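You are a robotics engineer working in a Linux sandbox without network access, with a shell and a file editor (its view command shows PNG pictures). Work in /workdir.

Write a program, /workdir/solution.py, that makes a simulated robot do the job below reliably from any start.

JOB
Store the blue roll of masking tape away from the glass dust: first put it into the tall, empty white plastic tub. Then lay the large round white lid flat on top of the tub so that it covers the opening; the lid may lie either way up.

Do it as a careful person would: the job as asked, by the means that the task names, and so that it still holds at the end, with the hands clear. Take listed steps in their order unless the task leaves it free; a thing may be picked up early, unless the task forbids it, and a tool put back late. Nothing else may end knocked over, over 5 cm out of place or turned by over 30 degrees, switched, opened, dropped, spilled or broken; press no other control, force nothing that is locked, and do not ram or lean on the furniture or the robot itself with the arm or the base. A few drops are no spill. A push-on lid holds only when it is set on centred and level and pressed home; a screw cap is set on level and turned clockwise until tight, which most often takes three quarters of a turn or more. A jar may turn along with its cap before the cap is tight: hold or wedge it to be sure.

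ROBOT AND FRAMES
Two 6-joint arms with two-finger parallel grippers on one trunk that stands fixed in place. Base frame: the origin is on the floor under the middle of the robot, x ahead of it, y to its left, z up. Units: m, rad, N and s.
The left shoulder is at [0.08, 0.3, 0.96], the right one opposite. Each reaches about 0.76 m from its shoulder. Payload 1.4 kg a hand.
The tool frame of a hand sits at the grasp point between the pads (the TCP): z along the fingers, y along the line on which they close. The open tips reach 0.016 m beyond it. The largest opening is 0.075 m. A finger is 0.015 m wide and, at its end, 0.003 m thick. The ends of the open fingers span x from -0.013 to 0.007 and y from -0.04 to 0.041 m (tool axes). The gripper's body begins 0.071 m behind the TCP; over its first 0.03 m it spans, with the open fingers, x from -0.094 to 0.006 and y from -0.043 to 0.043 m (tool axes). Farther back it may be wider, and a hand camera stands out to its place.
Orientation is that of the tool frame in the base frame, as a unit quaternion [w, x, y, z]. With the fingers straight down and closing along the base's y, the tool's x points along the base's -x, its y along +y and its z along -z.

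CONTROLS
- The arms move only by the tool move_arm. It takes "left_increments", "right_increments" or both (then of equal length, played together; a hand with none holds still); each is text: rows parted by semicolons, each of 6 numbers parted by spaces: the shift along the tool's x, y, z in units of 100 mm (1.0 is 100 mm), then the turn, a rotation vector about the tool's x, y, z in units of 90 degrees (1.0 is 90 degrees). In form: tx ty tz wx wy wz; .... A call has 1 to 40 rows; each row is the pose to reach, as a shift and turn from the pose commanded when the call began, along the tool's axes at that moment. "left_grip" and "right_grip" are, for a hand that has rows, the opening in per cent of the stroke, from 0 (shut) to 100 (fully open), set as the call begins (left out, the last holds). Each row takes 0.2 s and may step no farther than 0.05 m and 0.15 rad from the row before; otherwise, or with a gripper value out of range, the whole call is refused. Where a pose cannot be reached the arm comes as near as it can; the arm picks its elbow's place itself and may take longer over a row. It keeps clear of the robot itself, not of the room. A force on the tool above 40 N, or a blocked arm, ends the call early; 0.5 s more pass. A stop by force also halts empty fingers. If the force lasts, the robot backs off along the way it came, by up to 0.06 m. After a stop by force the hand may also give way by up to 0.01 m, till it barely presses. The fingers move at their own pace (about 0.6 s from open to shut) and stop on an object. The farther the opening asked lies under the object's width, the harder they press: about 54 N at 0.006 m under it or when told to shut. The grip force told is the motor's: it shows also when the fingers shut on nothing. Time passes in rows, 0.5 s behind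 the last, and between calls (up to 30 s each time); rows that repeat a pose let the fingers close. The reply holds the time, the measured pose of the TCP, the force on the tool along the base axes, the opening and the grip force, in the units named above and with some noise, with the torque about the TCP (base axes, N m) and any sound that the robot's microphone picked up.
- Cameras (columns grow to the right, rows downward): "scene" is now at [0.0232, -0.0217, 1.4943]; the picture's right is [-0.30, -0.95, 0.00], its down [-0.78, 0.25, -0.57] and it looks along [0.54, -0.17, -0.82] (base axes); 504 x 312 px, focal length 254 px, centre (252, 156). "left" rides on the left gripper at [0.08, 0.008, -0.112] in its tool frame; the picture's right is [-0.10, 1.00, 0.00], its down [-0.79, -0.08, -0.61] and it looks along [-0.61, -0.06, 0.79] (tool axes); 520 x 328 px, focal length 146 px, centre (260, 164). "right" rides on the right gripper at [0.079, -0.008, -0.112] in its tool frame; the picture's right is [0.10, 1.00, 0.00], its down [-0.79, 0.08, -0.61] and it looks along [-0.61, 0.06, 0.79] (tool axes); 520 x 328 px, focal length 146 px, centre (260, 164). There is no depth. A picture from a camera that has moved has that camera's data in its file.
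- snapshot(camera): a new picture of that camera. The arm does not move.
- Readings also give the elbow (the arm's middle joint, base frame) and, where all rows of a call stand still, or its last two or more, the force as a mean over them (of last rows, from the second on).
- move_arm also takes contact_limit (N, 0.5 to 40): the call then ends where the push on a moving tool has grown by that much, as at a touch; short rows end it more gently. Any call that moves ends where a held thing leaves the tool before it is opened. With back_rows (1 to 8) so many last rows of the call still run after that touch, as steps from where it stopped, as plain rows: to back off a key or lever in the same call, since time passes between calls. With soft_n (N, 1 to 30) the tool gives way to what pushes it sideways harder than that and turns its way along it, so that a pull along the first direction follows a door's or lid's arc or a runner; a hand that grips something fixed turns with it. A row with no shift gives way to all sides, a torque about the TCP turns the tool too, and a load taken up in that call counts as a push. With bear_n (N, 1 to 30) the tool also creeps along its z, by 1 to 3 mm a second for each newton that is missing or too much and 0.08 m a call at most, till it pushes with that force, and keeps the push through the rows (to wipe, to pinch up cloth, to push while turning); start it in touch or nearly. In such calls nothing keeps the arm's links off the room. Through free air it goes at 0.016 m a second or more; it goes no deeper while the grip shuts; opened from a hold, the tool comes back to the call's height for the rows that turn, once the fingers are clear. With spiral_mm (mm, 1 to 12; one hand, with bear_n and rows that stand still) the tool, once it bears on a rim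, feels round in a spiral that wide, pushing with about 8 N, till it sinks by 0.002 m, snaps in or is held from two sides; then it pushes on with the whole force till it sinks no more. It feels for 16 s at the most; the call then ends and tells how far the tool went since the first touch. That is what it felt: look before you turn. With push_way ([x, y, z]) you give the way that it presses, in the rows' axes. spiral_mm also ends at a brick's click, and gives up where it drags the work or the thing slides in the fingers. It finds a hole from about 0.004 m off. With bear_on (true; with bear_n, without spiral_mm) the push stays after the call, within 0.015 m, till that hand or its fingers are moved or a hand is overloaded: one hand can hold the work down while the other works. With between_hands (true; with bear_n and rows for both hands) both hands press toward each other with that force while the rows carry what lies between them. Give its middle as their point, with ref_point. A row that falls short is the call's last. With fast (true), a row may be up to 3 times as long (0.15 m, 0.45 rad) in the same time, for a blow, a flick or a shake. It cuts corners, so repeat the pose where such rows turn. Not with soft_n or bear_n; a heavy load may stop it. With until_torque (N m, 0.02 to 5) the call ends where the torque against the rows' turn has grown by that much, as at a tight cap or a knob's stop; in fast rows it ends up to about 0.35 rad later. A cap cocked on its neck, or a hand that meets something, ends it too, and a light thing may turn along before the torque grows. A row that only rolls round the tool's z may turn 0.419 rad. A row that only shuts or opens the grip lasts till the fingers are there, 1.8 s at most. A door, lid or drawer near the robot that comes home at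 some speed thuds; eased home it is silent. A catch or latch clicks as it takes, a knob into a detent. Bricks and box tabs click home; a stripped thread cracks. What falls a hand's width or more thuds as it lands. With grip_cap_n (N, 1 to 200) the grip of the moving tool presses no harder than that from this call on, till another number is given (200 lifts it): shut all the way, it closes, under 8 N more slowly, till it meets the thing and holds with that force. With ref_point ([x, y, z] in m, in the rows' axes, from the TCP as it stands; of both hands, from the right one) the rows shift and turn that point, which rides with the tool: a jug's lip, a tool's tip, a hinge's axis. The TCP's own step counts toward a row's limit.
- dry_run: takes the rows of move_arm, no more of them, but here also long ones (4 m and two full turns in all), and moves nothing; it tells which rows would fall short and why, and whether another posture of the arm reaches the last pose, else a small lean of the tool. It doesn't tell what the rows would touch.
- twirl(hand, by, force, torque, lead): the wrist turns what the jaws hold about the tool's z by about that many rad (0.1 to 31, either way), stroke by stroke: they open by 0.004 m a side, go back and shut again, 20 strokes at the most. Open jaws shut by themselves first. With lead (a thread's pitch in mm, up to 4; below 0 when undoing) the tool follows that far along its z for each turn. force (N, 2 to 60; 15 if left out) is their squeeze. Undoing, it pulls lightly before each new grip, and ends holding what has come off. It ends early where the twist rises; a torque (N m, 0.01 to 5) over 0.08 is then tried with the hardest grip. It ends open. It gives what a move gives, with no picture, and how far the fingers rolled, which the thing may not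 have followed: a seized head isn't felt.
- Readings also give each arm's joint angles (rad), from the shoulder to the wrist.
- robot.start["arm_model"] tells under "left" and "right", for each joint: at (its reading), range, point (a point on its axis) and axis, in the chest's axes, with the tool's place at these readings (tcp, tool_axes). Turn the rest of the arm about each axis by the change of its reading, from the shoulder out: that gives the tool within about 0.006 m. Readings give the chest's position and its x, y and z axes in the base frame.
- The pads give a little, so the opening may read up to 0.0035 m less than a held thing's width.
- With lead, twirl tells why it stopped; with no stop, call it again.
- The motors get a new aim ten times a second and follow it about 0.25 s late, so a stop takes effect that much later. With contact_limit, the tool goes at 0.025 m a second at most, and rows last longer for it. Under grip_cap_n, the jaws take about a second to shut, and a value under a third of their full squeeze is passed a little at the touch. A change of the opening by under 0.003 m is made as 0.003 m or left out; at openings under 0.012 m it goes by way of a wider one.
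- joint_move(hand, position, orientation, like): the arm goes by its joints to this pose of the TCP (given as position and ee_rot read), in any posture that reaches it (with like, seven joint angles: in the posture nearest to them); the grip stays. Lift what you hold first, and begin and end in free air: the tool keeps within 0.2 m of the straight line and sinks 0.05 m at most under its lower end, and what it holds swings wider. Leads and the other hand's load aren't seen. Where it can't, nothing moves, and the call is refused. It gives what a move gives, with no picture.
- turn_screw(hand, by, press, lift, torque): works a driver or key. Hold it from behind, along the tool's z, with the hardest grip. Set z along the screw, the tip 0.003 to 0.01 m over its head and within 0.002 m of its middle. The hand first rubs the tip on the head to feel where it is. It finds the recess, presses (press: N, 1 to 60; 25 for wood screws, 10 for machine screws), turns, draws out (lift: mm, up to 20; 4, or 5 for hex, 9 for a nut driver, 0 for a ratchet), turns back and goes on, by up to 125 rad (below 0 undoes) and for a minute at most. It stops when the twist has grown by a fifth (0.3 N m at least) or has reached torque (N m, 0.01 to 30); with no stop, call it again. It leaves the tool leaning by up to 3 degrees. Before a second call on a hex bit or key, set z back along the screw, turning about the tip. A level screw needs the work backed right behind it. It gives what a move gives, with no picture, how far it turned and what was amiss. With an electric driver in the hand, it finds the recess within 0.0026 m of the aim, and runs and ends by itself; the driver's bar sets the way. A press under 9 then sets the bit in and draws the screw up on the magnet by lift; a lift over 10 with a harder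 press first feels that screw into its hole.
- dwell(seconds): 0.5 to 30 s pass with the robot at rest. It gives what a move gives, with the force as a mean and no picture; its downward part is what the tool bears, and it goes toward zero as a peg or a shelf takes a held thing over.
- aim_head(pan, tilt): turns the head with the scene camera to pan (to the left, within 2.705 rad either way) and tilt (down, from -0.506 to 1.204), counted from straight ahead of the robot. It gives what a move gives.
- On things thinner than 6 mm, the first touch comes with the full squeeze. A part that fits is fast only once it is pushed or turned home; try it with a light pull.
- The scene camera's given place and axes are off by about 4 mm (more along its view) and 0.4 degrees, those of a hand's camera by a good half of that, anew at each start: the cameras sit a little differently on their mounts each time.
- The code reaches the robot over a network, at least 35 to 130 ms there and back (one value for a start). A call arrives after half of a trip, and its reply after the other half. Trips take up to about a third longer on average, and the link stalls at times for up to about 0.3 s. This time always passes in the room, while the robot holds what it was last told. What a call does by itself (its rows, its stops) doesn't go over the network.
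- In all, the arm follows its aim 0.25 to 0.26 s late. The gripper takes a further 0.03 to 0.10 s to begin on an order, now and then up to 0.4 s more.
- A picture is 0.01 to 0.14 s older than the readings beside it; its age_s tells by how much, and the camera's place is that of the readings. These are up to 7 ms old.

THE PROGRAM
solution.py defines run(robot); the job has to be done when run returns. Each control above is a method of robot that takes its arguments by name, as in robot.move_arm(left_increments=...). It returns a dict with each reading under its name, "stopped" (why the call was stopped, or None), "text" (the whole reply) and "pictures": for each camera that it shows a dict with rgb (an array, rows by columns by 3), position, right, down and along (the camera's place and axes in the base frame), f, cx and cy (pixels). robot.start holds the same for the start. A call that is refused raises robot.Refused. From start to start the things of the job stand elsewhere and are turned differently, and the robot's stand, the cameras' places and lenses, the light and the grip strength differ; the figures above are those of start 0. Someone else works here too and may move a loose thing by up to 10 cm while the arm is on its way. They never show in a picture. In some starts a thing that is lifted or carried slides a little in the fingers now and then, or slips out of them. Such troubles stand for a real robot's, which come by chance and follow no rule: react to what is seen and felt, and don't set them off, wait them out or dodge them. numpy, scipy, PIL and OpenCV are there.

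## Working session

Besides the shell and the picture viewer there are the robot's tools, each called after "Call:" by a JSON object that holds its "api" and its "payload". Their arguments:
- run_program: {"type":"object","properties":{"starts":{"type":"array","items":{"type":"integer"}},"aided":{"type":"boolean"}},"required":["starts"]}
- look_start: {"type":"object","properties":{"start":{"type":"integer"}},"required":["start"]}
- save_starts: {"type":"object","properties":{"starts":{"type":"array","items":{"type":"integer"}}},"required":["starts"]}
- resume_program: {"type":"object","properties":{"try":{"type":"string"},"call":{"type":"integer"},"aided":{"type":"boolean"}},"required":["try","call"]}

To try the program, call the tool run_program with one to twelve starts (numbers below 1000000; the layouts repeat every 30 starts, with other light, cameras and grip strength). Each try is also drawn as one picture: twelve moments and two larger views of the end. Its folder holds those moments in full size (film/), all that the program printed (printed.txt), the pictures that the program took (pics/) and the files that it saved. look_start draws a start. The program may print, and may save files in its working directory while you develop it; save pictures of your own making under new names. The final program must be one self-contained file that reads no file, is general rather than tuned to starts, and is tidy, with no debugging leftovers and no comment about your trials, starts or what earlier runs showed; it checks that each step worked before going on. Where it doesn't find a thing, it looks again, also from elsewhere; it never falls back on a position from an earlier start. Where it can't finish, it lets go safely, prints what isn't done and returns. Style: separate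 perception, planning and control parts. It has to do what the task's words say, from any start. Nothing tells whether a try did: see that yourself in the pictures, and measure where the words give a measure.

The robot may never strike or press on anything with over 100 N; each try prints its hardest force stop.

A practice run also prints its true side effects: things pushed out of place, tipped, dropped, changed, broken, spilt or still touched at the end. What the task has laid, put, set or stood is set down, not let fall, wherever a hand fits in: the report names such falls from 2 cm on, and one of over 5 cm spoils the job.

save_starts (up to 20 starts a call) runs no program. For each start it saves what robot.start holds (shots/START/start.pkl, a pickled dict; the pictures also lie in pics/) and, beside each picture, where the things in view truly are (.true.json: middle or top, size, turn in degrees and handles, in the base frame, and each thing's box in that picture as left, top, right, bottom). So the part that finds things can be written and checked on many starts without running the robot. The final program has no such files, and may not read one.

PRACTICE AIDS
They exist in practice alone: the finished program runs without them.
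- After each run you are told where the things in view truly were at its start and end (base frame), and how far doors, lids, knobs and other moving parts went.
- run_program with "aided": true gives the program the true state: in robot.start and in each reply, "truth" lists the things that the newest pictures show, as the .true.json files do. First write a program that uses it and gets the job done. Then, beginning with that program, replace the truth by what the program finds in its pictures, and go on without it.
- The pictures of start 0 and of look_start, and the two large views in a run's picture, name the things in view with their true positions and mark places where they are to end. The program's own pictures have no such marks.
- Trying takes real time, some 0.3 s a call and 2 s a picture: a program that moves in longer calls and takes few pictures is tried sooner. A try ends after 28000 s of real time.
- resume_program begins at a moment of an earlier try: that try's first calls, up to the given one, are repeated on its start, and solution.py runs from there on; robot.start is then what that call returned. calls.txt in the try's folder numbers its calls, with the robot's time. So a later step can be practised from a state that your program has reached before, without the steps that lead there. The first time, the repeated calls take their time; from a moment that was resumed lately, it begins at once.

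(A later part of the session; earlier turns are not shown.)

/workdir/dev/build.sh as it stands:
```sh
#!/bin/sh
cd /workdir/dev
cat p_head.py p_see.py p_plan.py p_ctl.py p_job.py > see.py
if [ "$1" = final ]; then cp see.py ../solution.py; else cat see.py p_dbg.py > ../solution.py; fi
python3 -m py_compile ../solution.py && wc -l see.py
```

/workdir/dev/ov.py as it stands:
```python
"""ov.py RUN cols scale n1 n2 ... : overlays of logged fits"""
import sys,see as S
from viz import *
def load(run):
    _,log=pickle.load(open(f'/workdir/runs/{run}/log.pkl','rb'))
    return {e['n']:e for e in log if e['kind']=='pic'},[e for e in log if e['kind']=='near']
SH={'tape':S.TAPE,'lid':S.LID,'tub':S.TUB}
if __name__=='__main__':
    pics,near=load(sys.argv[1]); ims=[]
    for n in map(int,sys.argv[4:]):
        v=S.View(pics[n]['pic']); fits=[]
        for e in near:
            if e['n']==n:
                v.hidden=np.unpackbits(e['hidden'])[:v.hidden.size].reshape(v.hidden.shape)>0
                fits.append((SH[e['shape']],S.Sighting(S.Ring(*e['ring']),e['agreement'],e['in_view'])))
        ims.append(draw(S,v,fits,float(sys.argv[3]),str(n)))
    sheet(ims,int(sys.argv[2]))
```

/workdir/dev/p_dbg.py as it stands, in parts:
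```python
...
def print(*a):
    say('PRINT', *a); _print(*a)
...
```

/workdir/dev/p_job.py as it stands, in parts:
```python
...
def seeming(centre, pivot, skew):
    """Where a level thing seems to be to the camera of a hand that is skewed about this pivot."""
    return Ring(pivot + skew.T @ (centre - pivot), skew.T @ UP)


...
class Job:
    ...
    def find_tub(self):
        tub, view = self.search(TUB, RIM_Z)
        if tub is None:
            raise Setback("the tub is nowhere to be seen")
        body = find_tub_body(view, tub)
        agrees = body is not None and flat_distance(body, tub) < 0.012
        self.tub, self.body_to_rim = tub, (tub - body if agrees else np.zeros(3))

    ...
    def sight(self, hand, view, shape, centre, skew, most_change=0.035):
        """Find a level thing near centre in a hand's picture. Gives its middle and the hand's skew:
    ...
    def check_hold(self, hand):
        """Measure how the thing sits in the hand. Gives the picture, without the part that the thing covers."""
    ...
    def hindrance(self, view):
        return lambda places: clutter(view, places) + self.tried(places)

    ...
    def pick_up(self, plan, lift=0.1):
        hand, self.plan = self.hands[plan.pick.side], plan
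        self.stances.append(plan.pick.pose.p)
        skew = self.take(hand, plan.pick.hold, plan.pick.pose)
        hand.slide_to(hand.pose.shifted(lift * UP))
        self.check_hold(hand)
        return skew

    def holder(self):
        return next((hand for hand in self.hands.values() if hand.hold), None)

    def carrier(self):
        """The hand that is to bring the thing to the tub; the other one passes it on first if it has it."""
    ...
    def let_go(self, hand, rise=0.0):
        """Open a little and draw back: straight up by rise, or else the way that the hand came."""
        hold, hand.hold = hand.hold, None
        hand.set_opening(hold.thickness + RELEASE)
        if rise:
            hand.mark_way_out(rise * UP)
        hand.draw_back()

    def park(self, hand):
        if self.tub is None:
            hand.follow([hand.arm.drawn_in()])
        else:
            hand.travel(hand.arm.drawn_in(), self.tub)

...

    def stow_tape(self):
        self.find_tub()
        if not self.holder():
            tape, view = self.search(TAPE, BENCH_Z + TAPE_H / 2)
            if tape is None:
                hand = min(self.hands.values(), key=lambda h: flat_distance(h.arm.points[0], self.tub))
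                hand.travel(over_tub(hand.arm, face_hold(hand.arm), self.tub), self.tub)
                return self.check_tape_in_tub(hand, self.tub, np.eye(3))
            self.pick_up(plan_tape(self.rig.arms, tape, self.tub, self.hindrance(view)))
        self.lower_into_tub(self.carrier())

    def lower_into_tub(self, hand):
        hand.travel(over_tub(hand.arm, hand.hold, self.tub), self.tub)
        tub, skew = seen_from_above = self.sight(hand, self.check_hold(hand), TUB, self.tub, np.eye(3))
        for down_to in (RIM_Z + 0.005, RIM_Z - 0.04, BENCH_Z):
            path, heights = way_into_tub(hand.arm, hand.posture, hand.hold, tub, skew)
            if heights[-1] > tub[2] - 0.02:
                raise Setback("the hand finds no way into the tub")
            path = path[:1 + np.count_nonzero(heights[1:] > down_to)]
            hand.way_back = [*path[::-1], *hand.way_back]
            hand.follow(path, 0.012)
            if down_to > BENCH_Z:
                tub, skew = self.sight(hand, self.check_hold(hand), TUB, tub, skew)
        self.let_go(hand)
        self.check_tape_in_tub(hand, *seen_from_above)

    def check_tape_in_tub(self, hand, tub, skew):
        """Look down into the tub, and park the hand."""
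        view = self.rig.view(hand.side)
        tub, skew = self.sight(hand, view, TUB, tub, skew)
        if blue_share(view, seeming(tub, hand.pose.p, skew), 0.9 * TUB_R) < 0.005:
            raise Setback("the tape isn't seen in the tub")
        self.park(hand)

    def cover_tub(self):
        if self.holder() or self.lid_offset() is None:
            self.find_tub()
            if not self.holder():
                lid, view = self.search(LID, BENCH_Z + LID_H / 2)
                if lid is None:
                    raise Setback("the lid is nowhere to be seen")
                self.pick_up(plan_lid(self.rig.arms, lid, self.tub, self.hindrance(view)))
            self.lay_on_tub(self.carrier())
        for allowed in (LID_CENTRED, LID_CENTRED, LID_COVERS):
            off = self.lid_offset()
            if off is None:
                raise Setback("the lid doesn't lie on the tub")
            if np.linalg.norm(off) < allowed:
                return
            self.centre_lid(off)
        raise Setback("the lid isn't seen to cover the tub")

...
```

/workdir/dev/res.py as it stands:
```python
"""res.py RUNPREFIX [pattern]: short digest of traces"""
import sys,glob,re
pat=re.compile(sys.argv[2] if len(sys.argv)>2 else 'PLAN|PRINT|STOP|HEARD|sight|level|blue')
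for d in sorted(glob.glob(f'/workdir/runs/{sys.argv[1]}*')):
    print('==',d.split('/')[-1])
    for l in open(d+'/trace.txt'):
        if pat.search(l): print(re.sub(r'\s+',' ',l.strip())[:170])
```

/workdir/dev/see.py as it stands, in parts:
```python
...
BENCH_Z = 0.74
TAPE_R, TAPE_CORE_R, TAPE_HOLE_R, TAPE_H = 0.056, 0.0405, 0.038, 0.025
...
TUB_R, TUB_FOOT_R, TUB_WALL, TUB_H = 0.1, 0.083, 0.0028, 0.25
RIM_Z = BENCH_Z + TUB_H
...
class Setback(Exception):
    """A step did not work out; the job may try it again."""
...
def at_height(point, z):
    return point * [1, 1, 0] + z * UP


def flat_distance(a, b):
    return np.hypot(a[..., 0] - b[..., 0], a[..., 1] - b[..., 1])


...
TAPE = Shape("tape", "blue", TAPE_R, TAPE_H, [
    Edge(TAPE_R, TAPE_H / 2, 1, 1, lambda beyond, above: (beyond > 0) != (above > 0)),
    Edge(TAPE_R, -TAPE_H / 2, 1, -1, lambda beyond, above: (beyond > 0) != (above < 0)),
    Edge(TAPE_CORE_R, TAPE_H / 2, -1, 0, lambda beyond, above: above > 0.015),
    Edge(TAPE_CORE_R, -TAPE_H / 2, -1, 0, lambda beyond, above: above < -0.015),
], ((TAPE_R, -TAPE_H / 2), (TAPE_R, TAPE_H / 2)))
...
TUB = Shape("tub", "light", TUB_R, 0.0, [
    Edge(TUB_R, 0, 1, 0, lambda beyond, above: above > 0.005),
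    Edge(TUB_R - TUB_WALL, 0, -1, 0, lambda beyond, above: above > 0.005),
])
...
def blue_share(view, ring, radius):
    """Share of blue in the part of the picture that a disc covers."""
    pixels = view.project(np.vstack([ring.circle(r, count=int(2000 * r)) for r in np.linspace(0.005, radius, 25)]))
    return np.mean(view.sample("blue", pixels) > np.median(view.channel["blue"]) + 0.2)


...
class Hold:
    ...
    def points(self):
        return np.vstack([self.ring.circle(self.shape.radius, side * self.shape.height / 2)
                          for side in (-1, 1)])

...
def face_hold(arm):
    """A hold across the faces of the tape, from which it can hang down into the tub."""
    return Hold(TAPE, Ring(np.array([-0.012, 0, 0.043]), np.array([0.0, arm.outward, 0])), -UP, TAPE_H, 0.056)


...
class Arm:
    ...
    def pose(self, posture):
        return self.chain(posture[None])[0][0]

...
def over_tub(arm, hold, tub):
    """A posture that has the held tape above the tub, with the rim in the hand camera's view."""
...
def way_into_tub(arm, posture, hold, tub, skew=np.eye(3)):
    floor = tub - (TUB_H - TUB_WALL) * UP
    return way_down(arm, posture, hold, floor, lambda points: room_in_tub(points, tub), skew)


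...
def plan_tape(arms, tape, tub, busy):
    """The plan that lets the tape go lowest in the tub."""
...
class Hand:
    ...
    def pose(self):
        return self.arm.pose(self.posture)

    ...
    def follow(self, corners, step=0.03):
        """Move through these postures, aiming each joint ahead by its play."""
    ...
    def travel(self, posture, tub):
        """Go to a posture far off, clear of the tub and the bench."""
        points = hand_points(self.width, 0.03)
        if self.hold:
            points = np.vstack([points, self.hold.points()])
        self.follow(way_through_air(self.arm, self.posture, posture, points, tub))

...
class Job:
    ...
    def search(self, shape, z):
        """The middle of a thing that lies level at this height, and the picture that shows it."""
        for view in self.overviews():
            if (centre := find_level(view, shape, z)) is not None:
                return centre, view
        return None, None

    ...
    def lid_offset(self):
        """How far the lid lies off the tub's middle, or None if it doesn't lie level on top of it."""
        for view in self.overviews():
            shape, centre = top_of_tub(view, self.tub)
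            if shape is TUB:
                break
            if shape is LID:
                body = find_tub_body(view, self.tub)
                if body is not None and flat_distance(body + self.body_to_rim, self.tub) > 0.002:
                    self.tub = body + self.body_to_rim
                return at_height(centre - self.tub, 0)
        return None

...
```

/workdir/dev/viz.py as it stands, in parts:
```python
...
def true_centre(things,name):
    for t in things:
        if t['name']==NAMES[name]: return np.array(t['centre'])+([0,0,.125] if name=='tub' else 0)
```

```bash
cd /workdir/dev; sed -i 's/flat_distance(body + self.body_to_rim, self.tub) > 0.002/flat_distance(body + self.body_to_rim, self.tub) > 0.005/' p_job.py; cat > t28.py <<'E'
import see as S,glob,sys,re
from ov import *
np.set_printoptions(precision=1,suppress=True,linewidth=200)
for run in sorted(glob.glob('/workdir/runs/01[2-9]*')):
    pics,near=load(run.split('/')[-1]); L=open(run+'/trace.txt').read().split('\n')
    for e in near:
        if e['shape']=='tub' and e['shift']==0 and e['n']+2 in pics and pics[e['n']+2]['camera']=='scene' and pics[e['n']+1]['camera']!='scene':
            r=[]
            for k in (1,2):
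                T=pics[e['n']+k]['truth']; r.append((true_centre(T,'lid')-S.at_height(true_centre(T,'tub'),.999))*1000)
            i=[j for j,l in enumerate(L) if re.search(r'pic %d arc'%e['n'],l)][0]
            errs=[re.search(r'err (\[.*?\])',l).group(1) for l in L[i:i+6] if ' move ' in l][:2]
            print(run[14:],e['n'],'at gap',r[0],'end',r[1][:2],'change',(r[1]-r[0])[:2],errs)
E
python3 t28.py
```

```text
012_start1 24 at gap [2. 2. 9.] end [2. 1.] change [ 0. -1.] ['[-0.4  1.   0.4]', '[ 1.8 -0.1  2.3]']
012_start16 18 at gap [ 2. -2.  7.] end [ 0. -1.] change [-2.  1.] ['[ 2.5  0.  -4.9]', '[1.5 0.2 0.9]']
012_start17 18 at gap [-2.  0. 13.] end [-1.  0.] change [1. 0.] ['[ 0.  -0.4 -0.5]', '[-0.   0.9  0.5]']
012_start18 18 at gap [1. 0. 6.] end [-2.  2.] change [-3.  2.] ['[ 2.   0.8 -4.5]', '[-0.2  1.   2.3]']
012_start20 18 at gap [2. 1. 6.] end [0. 1.] change [-2.  0.] ['[ 2.2  1.5 -3.5]', '[1.4 0.1 2.1]']
012_start21 21 at gap [ 3. -2.  5.] end [ 6. -4.] change [ 3. -2.] ['[ 1.6  1.6 -0.7]', '[ 2.6 -1.6  3. ]']
012_start21 32 at gap [1. 1. 2.] end [-2.  1.] change [-3.  0.] ['[ 1.6  0.8 -7.1]', '[-1.2 -0.2 -0.3]']
012_start22 18 at gap [-2.  0.  4.] end [-1.  0.] change [1. 0.] ['[-0.7  1.6 -4.6]', '[ 1.   0.2 -0.1]']
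012_start9 21 at gap [ 2. -1.  5.] end [ 1. -1.] change [-1.  0.] ['[ 2.1 -0.6 -3.7]', '[ 1.9  0.7 -0.6]']
013_start22 26 at gap [ 4.  0. 10.] end [4. 0.] change [0. 0.] ['[ 2.   0.2 -1. ]', '[1.9 0.8 1.3]']
013_start22 33 at gap [ 0.  1. 12.] end [5. 2.] change [5. 1.] ['[-2.1  0.4  1.4]', '[2.6 0.4 0.4]']
013_start22 40 at gap [ 1.  1. 12.] end [ 3. -1.] change [ 2. -2.] ['[-2.1  0.2  1.1]', '[ 1.5 -1.   1.8]']
013_start23 19 at gap [ 1.  1. 11.] end [4. 0.] change [ 3. -1.] ['[-1.4 -0.4  0.1]', '[ 2.7 -0.6  3.8]']
013_start24 23 at gap [-2.  0.  9.] end [-1. -1.] change [ 1. -1.] ['[-1.8 -0.8 -4.3]', '[ 0.4 -1.4 -0.3]']
013_start25 19 at gap [ 0.  0. 15.] end [0. 0.] change [0. 0.] ['[-0.5 -0.1  0.5]', '[ 0.4 -0.2 -0.7]']
013_start27 28 at gap [ 1.  1. 14.] end [4. 1.] change [3. 0.] ['[ 0.3 -0.8 -0.3]', '[ 2.1 -1.   4.1]']
013_start27 35 at gap [ 0.  3. 13.] end [1. 6.] change [1. 3.] ['[-1.6 -1.6  1.2]', '[1.2 1.2 1. ]']
013_start27 42 at gap [-1.  3. 11.] end [-1.  4.] change [0. 1.] ['[-1.9 -2.1 -1. ]', '[-1.2  0.4  1. ]']
013_start28 36 at gap [1. 3. 3.] end [3. 1.] change [ 2. -2.] ['[ 2.3  2.2 -6.9]', '[ 3.5 -0.5  3. ]']
013_start29 28 at gap [-1. -2. 13.] end [1. 1.] change [2. 3.] ['[-0.1 -0.2 -0.9]', '[ 2.4  1.3 -0.6]']
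013_start49 22 at gap [ 2. -1. 10.] end [ 1. -2.] change [-1. -1.] ['[ 1.7 -1.3 -2.9]', '[1.7 0.4 0.8]']
014_start35 19 at gap [ 3. -1. 11.] end [ 5. -1.] change [2. 0.] ['[ 0.8 -1.   0.6]', '[ 2.7 -0.2  4.6]']
014_start35 26 at gap [-2. -4.  8.] end [ 1. -3.] change [3. 1.] ['[-2.3 -0.8 -2.1]', '[ 0.5 -0.3  1.1]']
014_start52 19 at gap [ 4. -3. 11.] end [ 3. -4.] change [-1. -1.] ['[ 2.2 -1.1 -0. ]', '[ 1.6 -1.1  1.6]']
014_start52 26 at gap [ 2.  1. 16.] end [3. 0.] change [ 1. -1.] ['[-0.9  1.   3.9]', '[ 0.6 -0.4  1.4]']
014_start57 19 at gap [ 5. -2. 11.] end [ 7. -3.] change [ 2. -1.] ['[-0.1 -0.5  0. ]', '[1.9 0.6 6.4]']
014_start57 26 at gap [-2.  5. 12.] end [0. 4.] change [ 2. -1.] ['[-1.1  0.6  0.8]', '[-0.2 -0.5  0.3]']
014_start58 19 at gap [-2.  1.  9.] end [0. 0.] change [ 2. -1.] ['[ 0.5 -0.2 -4. ]', '[ 1.7 -0.6  0.6]']
014_start79 19 at gap [-12.   1.  29.] end [-10.   2.] change [2. 1.] ['[ 0.1 -0.2  0.7]', '[0.5 0.1 0.3]']
014_start79 26 at gap [-4.  4.  7.] end [-1.  4.] change [3. 0.] ['[-1.6  0.2 -4.5]', '[ 0.8 -0.   1.1]']
014_start81 26 at gap [ 2. -7.  3.] end [ 5. -9.] change [ 3. -2.] ['[-0.1  0.7 -0.9]', '[ 1.9 -1.1  6.5]']
015_start109 25 at gap [-2. -1.  9.] end [0. 0.] change [2. 1.] ['[-1.4 -0.4 -0.7]', '[0.3 1.2 1.9]']
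015_start111 32 at gap [ 4. -1.  3.] end [ 6. -1.] change [2. 0.] ['[ 0.8 -1.  -5. ]', '[ 1.8 -2.4  2.9]']
015_start111 39 at gap [0. 0. 6.] end [ 3. -1.] change [ 3. -1.] ['[-0.4 -0.1 -3.6]', '[ 1.1 -0.5  1.3]']
015_start62 22 at gap [ 0. -2. 16.] end [ 2. -2.] change [2. 0.] ['[ 0.4 -2.7  2.7]', '[ 1.2 -0.4  3. ]']
015_start75 22 at gap [ 2. -1.  8.] end [ 2. -1.] change [0. 0.] ['[ 1.5 -0.9 -1.2]', '[1.6 0.1 1.7]']
015_start75 29 at gap [-1.  0.  6.] end [1. 0.] change [2. 0.] ['[-1.8 -0.  -2.3]', '[ 0.7 -0.2  2.4]']
```

```bash
cd /workdir/dev; python3 - <<'E'
s=open('p_job.py').read()
old=s[s.index("    def stow_tape(self):"):s.index("    def cover_tub(self):")]
new='''    def stow_tape(self):
        self.find_tub()
        if not self.holder():
            tape, view = self.search(TAPE, BENCH_Z + TAPE_H / 2)
            if tape is None:
                nearer = min(self.hands.values(), key=lambda hand: flat_distance(hand.arm.points[0], self.tub))
                self.check_tape_in_tub(nearer)
                return
            self.pick_up(plan_tape(self.rig.arms, tape, self.tub, self.hindrance(view)))
        hand = self.carrier()
        self.lower_into_tub(hand)
        self.check_tape_in_tub(hand)

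    def lower_into_tub(self, hand):
        """Take the tape as far down as the hand fits, looking at the rim on the way, and let go."""
        hand.travel(over_tub(hand.arm, hand.hold, self.tub), self.tub)
        tub, skew = self.tub, np.eye(3)
        for down_to in (RIM_Z + 0.005, RIM_Z - 0.04, BENCH_Z):
            tub, skew = self.sight(hand, self.check_hold(hand), TUB, tub, skew)
            path, heights = way_into_tub(hand.arm, hand.posture, hand.hold, tub, skew)
            if heights[-1] > tub[2] - 0.02:
                raise Setback("the hand finds no way into the tub")
            path = path[:1 + np.count_nonzero(heights[1:] > down_to)]
            hand.way_back = [*path[::-1], *hand.way_back]
            hand.follow(path, 0.012)
        self.let_go(hand)

    def check_tape_in_tub(self, hand):
        """Look down into the tub, and park the hand."""
        hand.travel(over_tub(hand.arm, face_hold(hand.arm), self.tub), self.tub)
        view = self.rig.view(hand.side)
        tub, skew = self.sight(hand, view, TUB, self.tub, np.eye(3))
        if blue_share(view, seeming(tub, hand.pose.p, skew), 0.9 * TUB_R) < 0.005:
            raise Setback("the tape isn't seen in the tub")
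        self.park(hand)

'''
s=s.replace(old,new)
open('p_job.py','w').write(s)
E
./build.sh; python3 res.py 01 'blue' | grep blue | awk '{print $3}' | sort | tr '\n' ' '
```

```text
1294 see.py
0.000 0.000 0.000 0.000 0.021 0.024 0.026 0.027 0.029 0.030 0.031 0.031 0.033 0.037 0.037 0.038 0.038 0.038 0.040 0.041 0.042 0.044 0.045 0.047 0.047 0.047 0.048 0.049 0.049 0.049 0.050 0.050 0.052 0.052 0.052 0.052 0.053 0.053 0.054 0.055 0.055 0.056 0.061 
```

Call:
{"api": "run_program", "payload": {"starts": [141,139,34,87,88,44,56,41], "aided": true}}

```text
start 141: the program ran to its end; ended at 115 s after 56 calls; force stops 0; side effects: none; picture: runs/016_start141/film.png
truly, at the start (base frame, m): masking tape middle [0.222, 0.477, 0.752], turned 121.0 degrees; kiln wash tub middle [0.593, 0.046, 0.865], turned 90.0 degrees; kiln wash tub lid middle [0.351, 0.273, 0.749], turned 58.0 degrees; coral base on its handle middle [0.129, 0.753, 0.767], turned -45.0 degrees; spark lighter middle [0.352, 0.504, 0.75], turned -45.0 degrees; marker pen middle [0.057, 0.58, 0.749], turned -45.0 degrees; lighter button middle [0.331, 0.525, 0.761], slid to -0.0 (shut 0.0, open 0.006); tungsten pick middle [0.392, 0.59, 0.747], turned -45.0 degrees; glass mashing tweezers middle [0.371, 0.548, 0.748], turned -45.0 degrees; graphite reamer middle [0.415, 0.61, 0.749], turned -45.0 degrees; tweezer arm middle [0.395, 0.541, 0.748], turned to -0.0 degrees (shut 0.0, open 5.0); blue wave on its handle middle [0.323, 0.766, 0.77], turned 46.0 degrees; graphite paddle middle [0.476, 0.62, 0.75], turned -45.0 degrees; green turtle on its handle middle [0.293, 0.851, 0.748], turned 45.0 degrees; clear glass tube middle [0.191, 0.94, 0.766], turned 45.0 degrees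; thin clear rod middle [0.17, 0.961, 0.761], turned 45.0 degrees
truly, at the end (base frame, m): kiln wash tub middle [0.597, 0.043, 0.865], turned 89.0 degrees; kiln wash tub lid middle [0.598, 0.044, 0.999], turned -23.0 degrees; coral base on its handle middle [0.129, 0.753, 0.767], turned -45.0 degrees; lighter button middle [0.331, 0.525, 0.761], slid to -0.0 (shut 0.0, open 0.006); spark lighter middle [0.352, 0.504, 0.75], turned -45.0 degrees; glass mashing tweezers middle [0.371, 0.548, 0.748], turned -45.0 degrees; tungsten pick middle [0.392, 0.59, 0.747], turned -45.0 degrees; tweezer arm middle [0.395, 0.541, 0.748], turned to -0.0 degrees (shut 0.0, open 5.0); graphite reamer middle [0.415, 0.61, 0.749], turned -45.0 degrees
truly, parts that move: lighter button slides from 0 (shut) to 6 (open) mm: -0 at the start, -0 to -0 on the way, -0 at the end; tweezer arm turns from 0 (shut) to 5 (open) degrees: -0 at the start, -0 to -0 on the way, -0 at the end; ultraviolet lamp slider slides from 0 (shut) to 8 (open) mm: -0 at the start, -0 to -0 on the way, -0 at the end; kiln door turns from 0 (shut) to 92 (open) degrees: 0 at the start, 0 to 0 on the way, 0 at the end; kiln rod flap turns from 0 (shut) to 120 (open) degrees: -0 at the start, -0 to -0 on the way, -0 at the end
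Done: the tape is in the tub and the lid covers it.

start 139: the program ran to its end; ended at 155 s after 81 calls; force stops 0; side effects: none; picture: runs/016_start139/film.png
truly, at the start (base frame, m): masking tape middle [0.272, 0.211, 0.752], turned -118.0 degrees; kiln wash tub middle [0.617, -0.154, 0.865], turned -70.0 degrees; kiln wash tub lid middle [0.445, 0.049, 0.749], turned -45.0 degrees; lighter button middle [0.437, 0.277, 0.761], slid to -0.0 (shut 0.0, open 0.006); spark lighter middle [0.458, 0.256, 0.75], turned -45.0 degrees; glass mashing tweezers middle [0.477, 0.301, 0.748], turned -45.0 degrees; tweezer arm middle [0.501, 0.294, 0.748], turned to -0.0 degrees (shut 0.0, open 5.0); tungsten pick middle [0.499, 0.343, 0.747], turned -45.0 degrees; graphite reamer middle [0.521, 0.362, 0.749], turned -45.0 degrees; coral base on its handle middle [0.235, 0.505, 0.767], turned -45.0 degrees; graphite paddle middle [0.582, 0.373, 0.75], turned -45.0 degrees; marker pen middle [0.163, 0.332, 0.749], turned -45.0 degrees; blue wave on its handle middle [0.429, 0.518, 0.77], turned 46.0 degrees; ultraviolet hand lamp middle [0.624, 0.09, 0.754], turned -45.0 degrees; frit dish middle [0.693, 0.205, 0.753], turned -45.0 degrees; green turtle on its handle middle [0.399, 0.604, 0.748], turned 45.0 degrees
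truly, at the end (base frame, m): masking tape middle [0.617, -0.128, 0.756], turned 85.0 degrees; kiln wash tub middle [0.618, -0.153, 0.865], turned -70.0 degrees; kiln wash tub lid middle [0.618, -0.153, 0.999], turned -55.0 degrees; coral base on its handle middle [0.235, 0.505, 0.767], turned -45.0 degrees; clear glass tube middle [0.297, 0.692, 0.766], turned 45.0 degrees; marker pen middle [0.163, 0.332, 0.749], turned -45.0 degrees; thin clear rod middle [0.276, 0.714, 0.761], turned 45.0 degrees; white glass rod middle [0.228, 0.752, 0.761], turned 45.0 degrees; luminescent green rod middle [0.258, 0.739, 0.761], turned 45.0 degrees; coral glass rod middle [0.205, 0.772, 0.761], turned 45.0 degrees; rod rack middle [0.244, 0.746, 0.753], turned -45.0 degrees; blue wave on its handle middle [0.429, 0.518, 0.77], turned 46.0 degrees; green turtle on its handle middle [0.399, 0.604, 0.748], turned 45.0 degrees
truly, parts that move: lighter button slides from 0 (shut) to 6 (open) mm: -0 at the start, -0 to -0 on the way, -0 at the end; tweezer arm turns from 0 (shut) to 5 (open) degrees: -0 at the start, -0 to -0 on the way, -0 at the end; hood fan switch turns from 0 (shut) to 90 (open) degrees: 0 at the start, 0 to 0 on the way, 0 at the end
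Setback: the tape isn't where it was.
Done: the tape is in the tub and the lid covers it.

start 34: the program ran to its end; ended at 149 s after 79 calls; force stops 0; side effects: none; picture: runs/016_start34/film.png
truly, at the start (base frame, m): masking tape middle [0.421, 0.235, 0.752], turned -101.0 degrees; kiln wash tub middle [0.473, -0.338, 0.865], turned -113.0 degrees; kiln wash tub lid middle [0.497, -0.003, 0.749], turned -169.0 degrees; marker pen middle [0.5, 0.42, 0.749], turned -90.0 degrees
truly, at the end (base frame, m): masking tape middle [0.477, -0.361, 0.8], turned -101.0 degrees; kiln wash tub middle [0.473, -0.338, 0.865], turned -113.0 degrees; kiln wash tub lid middle [0.471, -0.34, 0.999], turned 163.0 degrees
truly, parts that move: lighter button slides from 0 (shut) to 6 (open) mm: -0 at the start, -0 to -0 on the way, -0 at the end; tweezer arm turns from 0 (shut) to 5 (open) degrees: -0 at the start, -0 to -0 on the way, -0 at the end; kiln door turns from 0 (shut) to 92 (open) degrees: 0 at the start, 0 to 0 on the way, 0 at the end; kiln rod flap turns from 0 (shut) to 120 (open) degrees: -0 at the start, -0 to -0 on the way, -0 at the end; ultraviolet lamp slider slides from 0 (shut) to 8 (open) mm: -0 at the start, -0 to -0 on the way, -0 at the end
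Setback: the tape has moved.
Done: the tape is in the tub and the lid covers it.

start 87: the program ran to its end; ended at 129 s after 69 calls; force stops 0; side effects: none; picture: runs/016_start87/film.png
truly, at the start (base frame, m): masking tape middle [0.533, 0.227, 0.752], turned -155.0 degrees; kiln wash tub middle [0.483, -0.316, 0.865], turned -35.0 degrees; kiln wash tub lid middle [0.489, -0.014, 0.749], turned -14.0 degrees; marker pen middle [0.5, 0.42, 0.749], turned -90.0 degrees
truly, at the end (base frame, m): masking tape middle [0.487, -0.337, 0.8], turned 79.0 degrees; kiln wash tub middle [0.483, -0.316, 0.865], turned -35.0 degrees; kiln wash tub lid middle [0.483, -0.313, 0.999], turned -45.0 degrees
truly, parts that move: lighter button slides from 0 (shut) to 6 (open) mm: -0 at the start, -0 to -0 on the way, -0 at the end; tweezer arm turns from 0 (shut) to 5 (open) degrees: -0 at the start, -0 to -0 on the way, -0 at the end; ultraviolet lamp slider slides from 0 (shut) to 8 (open) mm: -0 at the start, -0 to -0 on the way, -0 at the end; kiln door turns from 0 (shut) to 92 (open) degrees: 0 at the start, 0 to 0 on the way, 0 at the end; kiln rod flap turns from 0 (shut) to 120 (open) degrees: -0 at the start, -0 to -0 on the way, -0 at the end
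Done: the tape is in the tub and the lid covers it.

start 88: the program ran to its end; ended at 164 s after 85 calls; force stops 0; side effects: none; picture: runs/016_start88/film.png
truly, at the start (base frame, m): masking tape middle [0.495, 0.082, 0.752], turned 24.0 degrees; kiln wash tub middle [0.55, -0.412, 0.865], turned -54.0 degrees; kiln wash tub lid middle [0.532, -0.13, 0.749], turned -10.0 degrees; marker pen middle [0.55, 0.32, 0.749], turned -90.0 degrees; coral base on its handle middle [0.724, 0.391, 0.767], turned -90.0 degrees; spark lighter middle [0.705, 0.058, 0.75], turned -90.0 degrees; lighter button middle [0.705, 0.087, 0.761], slid to -0.0 (shut 0.0, open 0.006); ultraviolet hand lamp middle [0.705, -0.177, 0.754], turned -90.0 degrees; glass mashing tweezers middle [0.75, 0.075, 0.748], turned -90.0 degrees; hood fan switch middle [0.665, 0.64, 0.777], turned to 0.0 degrees (shut 0.0, open 90.0)
truly, at the end (base frame, m): masking tape middle [0.56, -0.432, 0.8], turned -87.0 degrees; kiln wash tub middle [0.55, -0.412, 0.865], turned -54.0 degrees; kiln wash tub lid middle [0.55, -0.412, 0.999], turned -13.0 degrees
truly, parts that move: lighter button slides from 0 (shut) to 6 (open) mm: -0 at the start, -0 to -0 on the way, -0 at the end; hood fan switch turns from 0 (shut) to 90 (open) degrees: 0 at the start, 0 to 0 on the way, 0 at the end; tweezer arm turns from 0 (shut) to 5 (open) degrees: -0 at the start, -0 to -0 on the way, -0 at the end; ultraviolet lamp slider slides from 0 (shut) to 8 (open) mm: -0 at the start, -0 to -0 on the way, -0 at the end; kiln door turns from 0 (shut) to 92 (open) degrees: 0 at the start, 0 to 0 on the way, 0 at the end; kiln rod flap turns from 0 (shut) to 120 (open) degrees: -0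 at the start, -0 to -0 on the way, -0 at the end
Setback: the tape left the left hand.
Done: the tape is in the tub and the lid covers it.

start 44: the program ran to its end; ended at 160 s after 82 calls; force stops 0; side effects: none; picture: runs/016_start44/film.png
truly, at the start (base frame, m): masking tape middle [0.559, 0.217, 0.752], turned -15.0 degrees; kiln wash tub middle [0.442, -0.307, 0.865], turned -92.0 degrees; kiln wash tub lid middle [0.478, -0.023, 0.749], turned 71.0 degrees; marker pen middle [0.5, 0.37, 0.749], turned -90.0 degrees; coral base on its handle middle [0.674, 0.441, 0.767], turned -90.0 degrees; spark lighter middle [0.655, 0.108, 0.75], turned -90.0 degrees; ultraviolet hand lamp middle [0.655, -0.127, 0.754], turned -90.0 degrees; quench jar middle [0.725, -0.33, 0.79], turned -90.0 degrees; lid middle [0.735, -0.245, 0.81], turned -90.0 degrees; scrap glass tin middle [0.7, -0.435, 0.77], turned -90.0 degrees; coral frit jar middle [0.735, -0.245, 0.776], turned -90.0 degrees; lid middle [0.75, -0.18, 0.81], turned -90.0 degrees; glass mashing tweezers middle [0.7, 0.125, 0.748], turned -90.0 degrees; cobalt frit jar middle [0.75, -0.18, 0.776], turned -90.0 degrees; tungsten pick middle [0.745, 0.14, 0.747], turned -90.0 degrees; tweezer arm middle [0.712, 0.103, 0.748], turned to -0.0 degrees (shut 0.0, open 5.0)
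truly, at the end (base frame, m): masking tape middle [0.442, -0.328, 0.8], turned -102.0 degrees; kiln wash tub middle [0.442, -0.307, 0.865], turned -92.0 degrees; kiln wash tub lid middle [0.441, -0.307, 0.999], turned 60.0 degrees
truly, parts that move: tweezer arm turns from 0 (shut) to 5 (open) degrees: -0 at the start, -0 to -0 on the way, -0 at the end; lighter button slides from 0 (shut) to 6 (open) mm: -0 at the start, -0 to -0 on the way, -0 at the end; ultraviolet lamp slider slides from 0 (shut) to 8 (open) mm: -0 at the start, -0 to -0 on the way, -0 at the end; hood fan switch turns from 0 (shut) to 90 (open) degrees: 0 at the start, 0 to 0 on the way, 0 at the end
Setback: the tape has moved.
Done: the tape is in the tub and the lid covers it.

start 56: the program ran to its end; ended at 157 s after 81 calls; force stops 0; side effects: none; picture: runs/016_start56/film.png
truly, at the start (base frame, m): masking tape middle [0.515, 0.158, 0.752], turned -73.0 degrees; kiln wash tub middle [0.457, -0.44, 0.865], turned 84.0 degrees; kiln wash tub lid middle [0.486, -0.061, 0.749], turned 179.0 degrees; marker pen middle [0.5, 0.32, 0.749], turned -90.0 degrees; coral base on its handle middle [0.674, 0.391, 0.767], turned -90.0 degrees; spark lighter middle [0.655, 0.058, 0.75], turned -90.0 degrees; lighter button middle [0.655, 0.087, 0.761], slid to -0.0 (shut 0.0, open 0.006); ultraviolet hand lamp middle [0.655, -0.177, 0.754], turned -90.0 degrees; glass mashing tweezers middle [0.7, 0.075, 0.748], turned -90.0 degrees; tungsten pick middle [0.745, 0.09, 0.747], turned -90.0 degrees; hood fan switch middle [0.615, 0.64, 0.777], turned to 0.0 degrees (shut 0.0, open 90.0); tweezer arm middle [0.712, 0.053, 0.748], turned to -0.0 degrees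 (shut 0.0, open 5.0); lid middle [0.735, -0.295, 0.81], turned -90.0 degrees; quench jar middle [0.725, -0.38, 0.79], turned -90.0 degrees; coral frit jar middle [0.735, -0.295, 0.776], turned -90.0 degrees; graphite reamer middle [0.775, 0.088, 0.749], turned -90.0 degrees
truly, at the end (base frame, m): masking tape middle [0.446, -0.439, 0.756], turned 179.0 degrees; kiln wash tub middle [0.457, -0.441, 0.865], turned 84.0 degrees; kiln wash tub lid middle [0.458, -0.442, 0.999], turned 123.0 degrees
truly, parts that move: lighter button slides from 0 (shut) to 6 (open) mm: -0 at the start, -0 to -0 on the way, -0 at the end; hood fan switch turns from 0 (shut) to 90 (open) degrees: 0 at the start, 0 to 0 on the way, 0 at the end; tweezer arm turns from 0 (shut) to 5 (open) degrees: -0 at the start, -0 to -0 on the way, -0 at the end; ultraviolet lamp slider slides from 0 (shut) to 8 (open) mm: -0 at the start, -0 to -0 on the way, -0 at the end; kiln rod flap turns from 0 (shut) to 120 (open) degrees: -0 at the start, -0 to -0 on the way, -0 at the end; kiln door turns from 0 (shut) to 92 (open) degrees: 0 at the start, 0 to 0 on the way, 0 at the end
Setback: the tape isn't where it was.
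Done: the tape is in the tub and the lid covers it.

start 41: the program ran to its end; ended at 220 s after 116 calls; force stops 0; side effects: none; picture: runs/016_start41/film.png
truly, at the start (base frame, m): masking tape middle [0.473, 0.119, 0.752], turned 66.0 degrees; kiln wash tub middle [0.469, -0.425, 0.865], turned 44.0 degrees; kiln wash tub lid middle [0.482, -0.124, 0.749], turned -94.0 degrees; marker pen middle [0.5, 0.32, 0.749], turned -90.0 degrees; ultraviolet hand lamp middle [0.655, -0.177, 0.754], turned -90.0 degrees; coral base on its handle middle [0.674, 0.391, 0.767], turned -90.0 degrees; spark lighter middle [0.655, 0.058, 0.75], turned -90.0 degrees; lighter button middle [0.655, 0.087, 0.761], slid to -0.0 (shut 0.0, open 0.006); lid middle [0.735, -0.295, 0.81], turned -90.0 degrees; lid middle [0.75, -0.23, 0.81], turned -90.0 degrees; coral frit jar middle [0.735, -0.295, 0.776], turned -90.0 degrees; cobalt frit jar middle [0.75, -0.23, 0.776], turned -90.0 degrees; quench jar middle [0.725, -0.38, 0.79], turned -90.0 degrees; glass mashing tweezers middle [0.7, 0.075, 0.748], turned -90.0 degrees; tungsten pick middle [0.745, 0.09, 0.747], turned -90.0 degrees; hood fan switch middle [0.615, 0.64, 0.777], turned to 0.0 degrees (shut 0.0, open 90.0)
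truly, at the end (base frame, m): masking tape middle [0.462, -0.451, 0.8], turned 59.0 degrees; kiln wash tub middle [0.469, -0.425, 0.865], turned 44.0 degrees; kiln wash tub lid middle [0.469, -0.427, 0.999], turned -132.0 degrees
truly, parts that move: lighter button slides from 0 (shut) to 6 (open) mm: -0 at the start, -0 to -0 on the way, -0 at the end; hood fan switch turns from 0 (shut) to 90 (open) degrees: 0 at the start, 0 to 0 on the way, 0 at the end; tweezer arm turns from 0 (shut) to 5 (open) degrees: -0 at the start, -0 to -0 on the way, -0 at the end; ultraviolet lamp slider slides from 0 (shut) to 8 (open) mm: -0 at the start, -0 to -0 on the way, -0 at the end; kiln rod flap turns from 0 (shut) to 120 (open) degrees: -0 at the start, -0 to -0 on the way, -0 at the end; kiln door turns from 0 (shut) to 92 (open) degrees: 0 at the start, 0 to 0 on the way, 0 at the end
Setback: the tape left the left hand.
Setback: the tape isn't where it was.
Done: the tape is in the tub and the lid covers it.
```

```bash
cd /workdir/dev; python3 res.py 016_ 'level tape|PRINT Setb|STOP|OFFSET \[| arc |blue|HEARD'; python3 - <<'E'
from ov import *
import glob
for run in sorted(glob.glob('/workdir/runs/016*')):
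    pics,near=load(run.split('/')[-1])
    print(run[14:],[(n,p['camera'][0],*np.round(true_centre(p['truth'],'tape')*1000).astype(int).tolist()) for n,p in pics.items() if n<9 and true_centre(p['truth'],'tape') is not None])
E
```

```text
== 016_start139
16.4 pic 1 level tape 0.7525 [270.3 214.9 752.5] err [-1.7 3.9 0.5]
28.0 PRINT Setback: the tape isn't where it was.
38.2 pic 4 level tape 0.7525 [349.9 204.8 752.5] err [-2.1 2.8 0.5]
107.8 blue 0.049
142.2 pic 22 arc [ 2.3 -5.4 -6.5] agr 0.84 view 0.49
154.8 OFFSET [ 1.7 -0.2 0. ] true [ 0. 0. 999.]
== 016_start141
16.8 pic 1 level tape 0.7525 [221.4 473.3 752.5] err [-0.6 -3.7 0.5]
64.0 blue 0.035
98.9 pic 16 arc [-0.8 -2.9 -0.7] agr 0.80 view 0.45
114.5 OFFSET [3.2 0. 0. ] true [ 1. 1. 999.]
== 016_start34
10.8 pic 1 level tape 0.7525 [415. 233.3 752.5] err [-6. -1.7 0.5]
21.0 PRINT Setback: the tape has moved.
29.6 pic 4 level tape 0.7525 [452.1 193.6 752.5] err [-5.9 -1.4 0.5]
104.0 blue 0.045
138.4 pic 22 arc [4.3 1. 0.3] agr 0.82 view 0.37
148.4 OFFSET [-0.9 -2.5 0. ] true [ -2. -2. 999.]
== 016_start41
17.6 pic 1 level tape 0.7525 [467. 128.7 752.5] err [-6. 9.7 0.5]
38.2 STOP stopped in row 7 (left hand): the held thing left the tool; the commanded pose is now the measured one
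38.2 PRINT Setback: the tape left the left hand.
45.4 pic 5 level tape 0.7525 [480.5 129.6 752.5] err [-5.5 9.6 0.5]
58.0 PRINT Setback: the tape isn't where it was.
69.5 pic 8 level tape 0.7525 [540.8 185.3 752.5] err [-4.2 10.3 0.5]
147.8 blue 0.033
181.2 pic 26 arc [-7.8 2.2 0.4] agr 0.88 view 0.38
191.3 OFFSET [ 4.8 -3.1 0. ] true [ 3. -2. 999.]
208.9 pic 33 arc [ 0.3 -1.2 -2.1] agr 0.90 view 0.25
219.8 OFFSET [ 0.9 -2.9 0. ] true [ 0. -2. 999.]
== 016_start44
16.5 pic 1 level tape 0.7525 [560.7 217.1 752.5] err [1.7 0.1 0.5]
27.7 PRINT Setback: the tape has moved.
37.9 pic 4 level tape 0.7525 [512.2 236.5 752.5] err [0.2 0.5 0.5]
111.1 blue 0.041
148.8 pic 22 arc [-2.8 3.5 -0.1] agr 0.88 view 0.38
159.5 OFFSET [ 0.7 -1.5 0. ] true [ -1. 0. 999.]
== 016_start56
16.8 pic 1 level tape 0.7525 [503.3 157.5 752.5] err [-11.7 -0.5 0.5]
28.3 PRINT Setback: the tape isn't where it was.
38.9 pic 4 level tape 0.7525 [567. 133.5 752.5] err [-12. 0.5 0.5]
114.6 blue 0.031
147.1 pic 22 arc [-5.7 2. -1.5] agr 0.88 view 0.44
156.4 OFFSET [ 1.6 -2.4 0. ] true [ 1. -1. 999.]
== 016_start87
10.7 pic 1 level tape 0.7525 [534.1 232.1 752.5] err [1.1 5.1 0.5]
86.2 blue 0.042
118.9 pic 19 arc [-1.3 -9.6 3.5] agr 0.87 view 0.41
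128.9 OFFSET [1.4 1.9 0. ] true [ 0. 3. 999.]
== 016_start88
16.5 pic 1 level tape 0.7525 [500. 78. 752.5] err [ 5. -4. 0.5]
35.4 STOP stopped in row 5 (left hand): the held thing left the tool; the commanded pose is now the measured one
35.4 PRINT Setback: the tape left the left hand.
43.4 pic 5 level tape 0.7525 [494.7 84.1 752.5] err [ 5.7 -3.9 0.5]
121.8 blue 0.055
153.8 pic 23 arc [ 1.2 -0.1 1.2] agr 0.83 view 0.38
164.0 OFFSET [ 1.1 -0.7 0. ] true [ 0. 0. 999.]
016_start139 [(1, 's', 272, 211, 752), (2, 'l', 272, 211, 752), (3, 'l', 352, 202, 752), (4, 's', 352, 202, 752), (5, 'l', 352, 202, 752), (6, 'l', 352, 202, 752), (7, 'l', 352, 202, 752), (8, 'l', 352, 204, 853)]
016_start141 [(1, 's', 222, 477, 752), (2, 'l', 222, 477, 752), (3, 'l', 222, 477, 752), (4, 'l', 222, 477, 752), (5, 'l', 221, 484, 851), (6, 'l', 583, 39, 1066), (7, 'l', 577, 43, 1038), (8, 'l', 584, 54, 984)]
016_start34 [(1, 's', 421, 235, 752), (2, 'l', 421, 235, 752), (3, 'l', 458, 195, 752), (4, 's', 458, 195, 752), (5, 'l', 458, 195, 752), (6, 'l', 458, 195, 752), (7, 'l', 458, 195, 752), (8, 'l', 461, 195, 850)]
016_start41 [(1, 's', 473, 119, 752), (2, 'l', 473, 119, 752), (3, 'l', 473, 119, 752), (4, 'l', 473, 119, 752), (5, 's', 486, 120, 752), (6, 'l', 486, 120, 752), (7, 'l', 545, 175, 752), (8, 's', 545, 175, 752)]
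016_start44 [(1, 's', 559, 217, 752), (2, 'l', 559, 217, 752), (3, 'l', 512, 236, 752), (4, 's', 512, 236, 752), (5, 'l', 512, 236, 752), (6, 'l', 512, 236, 752), (7, 'l', 512, 236, 752), (8, 'l', 514, 237, 847)]
016_start56 [(1, 's', 515, 158, 752), (2, 'l', 515, 158, 752), (3, 'l', 579, 133, 752), (4, 's', 579, 133, 752), (5, 'l', 579, 133, 752), (6, 'l', 579, 133, 752), (7, 'l', 579, 133, 752), (8, 'l', 578, 136, 839)]
016_start87 [(1, 's', 533, 227, 752), (2, 'l', 533, 227, 752), (3, 'l', 533, 227, 752), (4, 'l', 533, 227, 752), (5, 'l', 530, 225, 844), (6, 'r', 533, 225, 898), (7, 'r', 533, 225, 898), (8, 'r', 533, 225, 897)]
016_start88 [(1, 's', 495, 82, 752), (2, 'l', 495, 82, 752), (3, 'l', 495, 82, 752), (4, 'l', 495, 82, 752), (5, 's', 489, 88, 752), (6, 'l', 489, 88, 752), (7, 'l', 489, 88, 752), (8, 'l', 489, 88, 752)]
```

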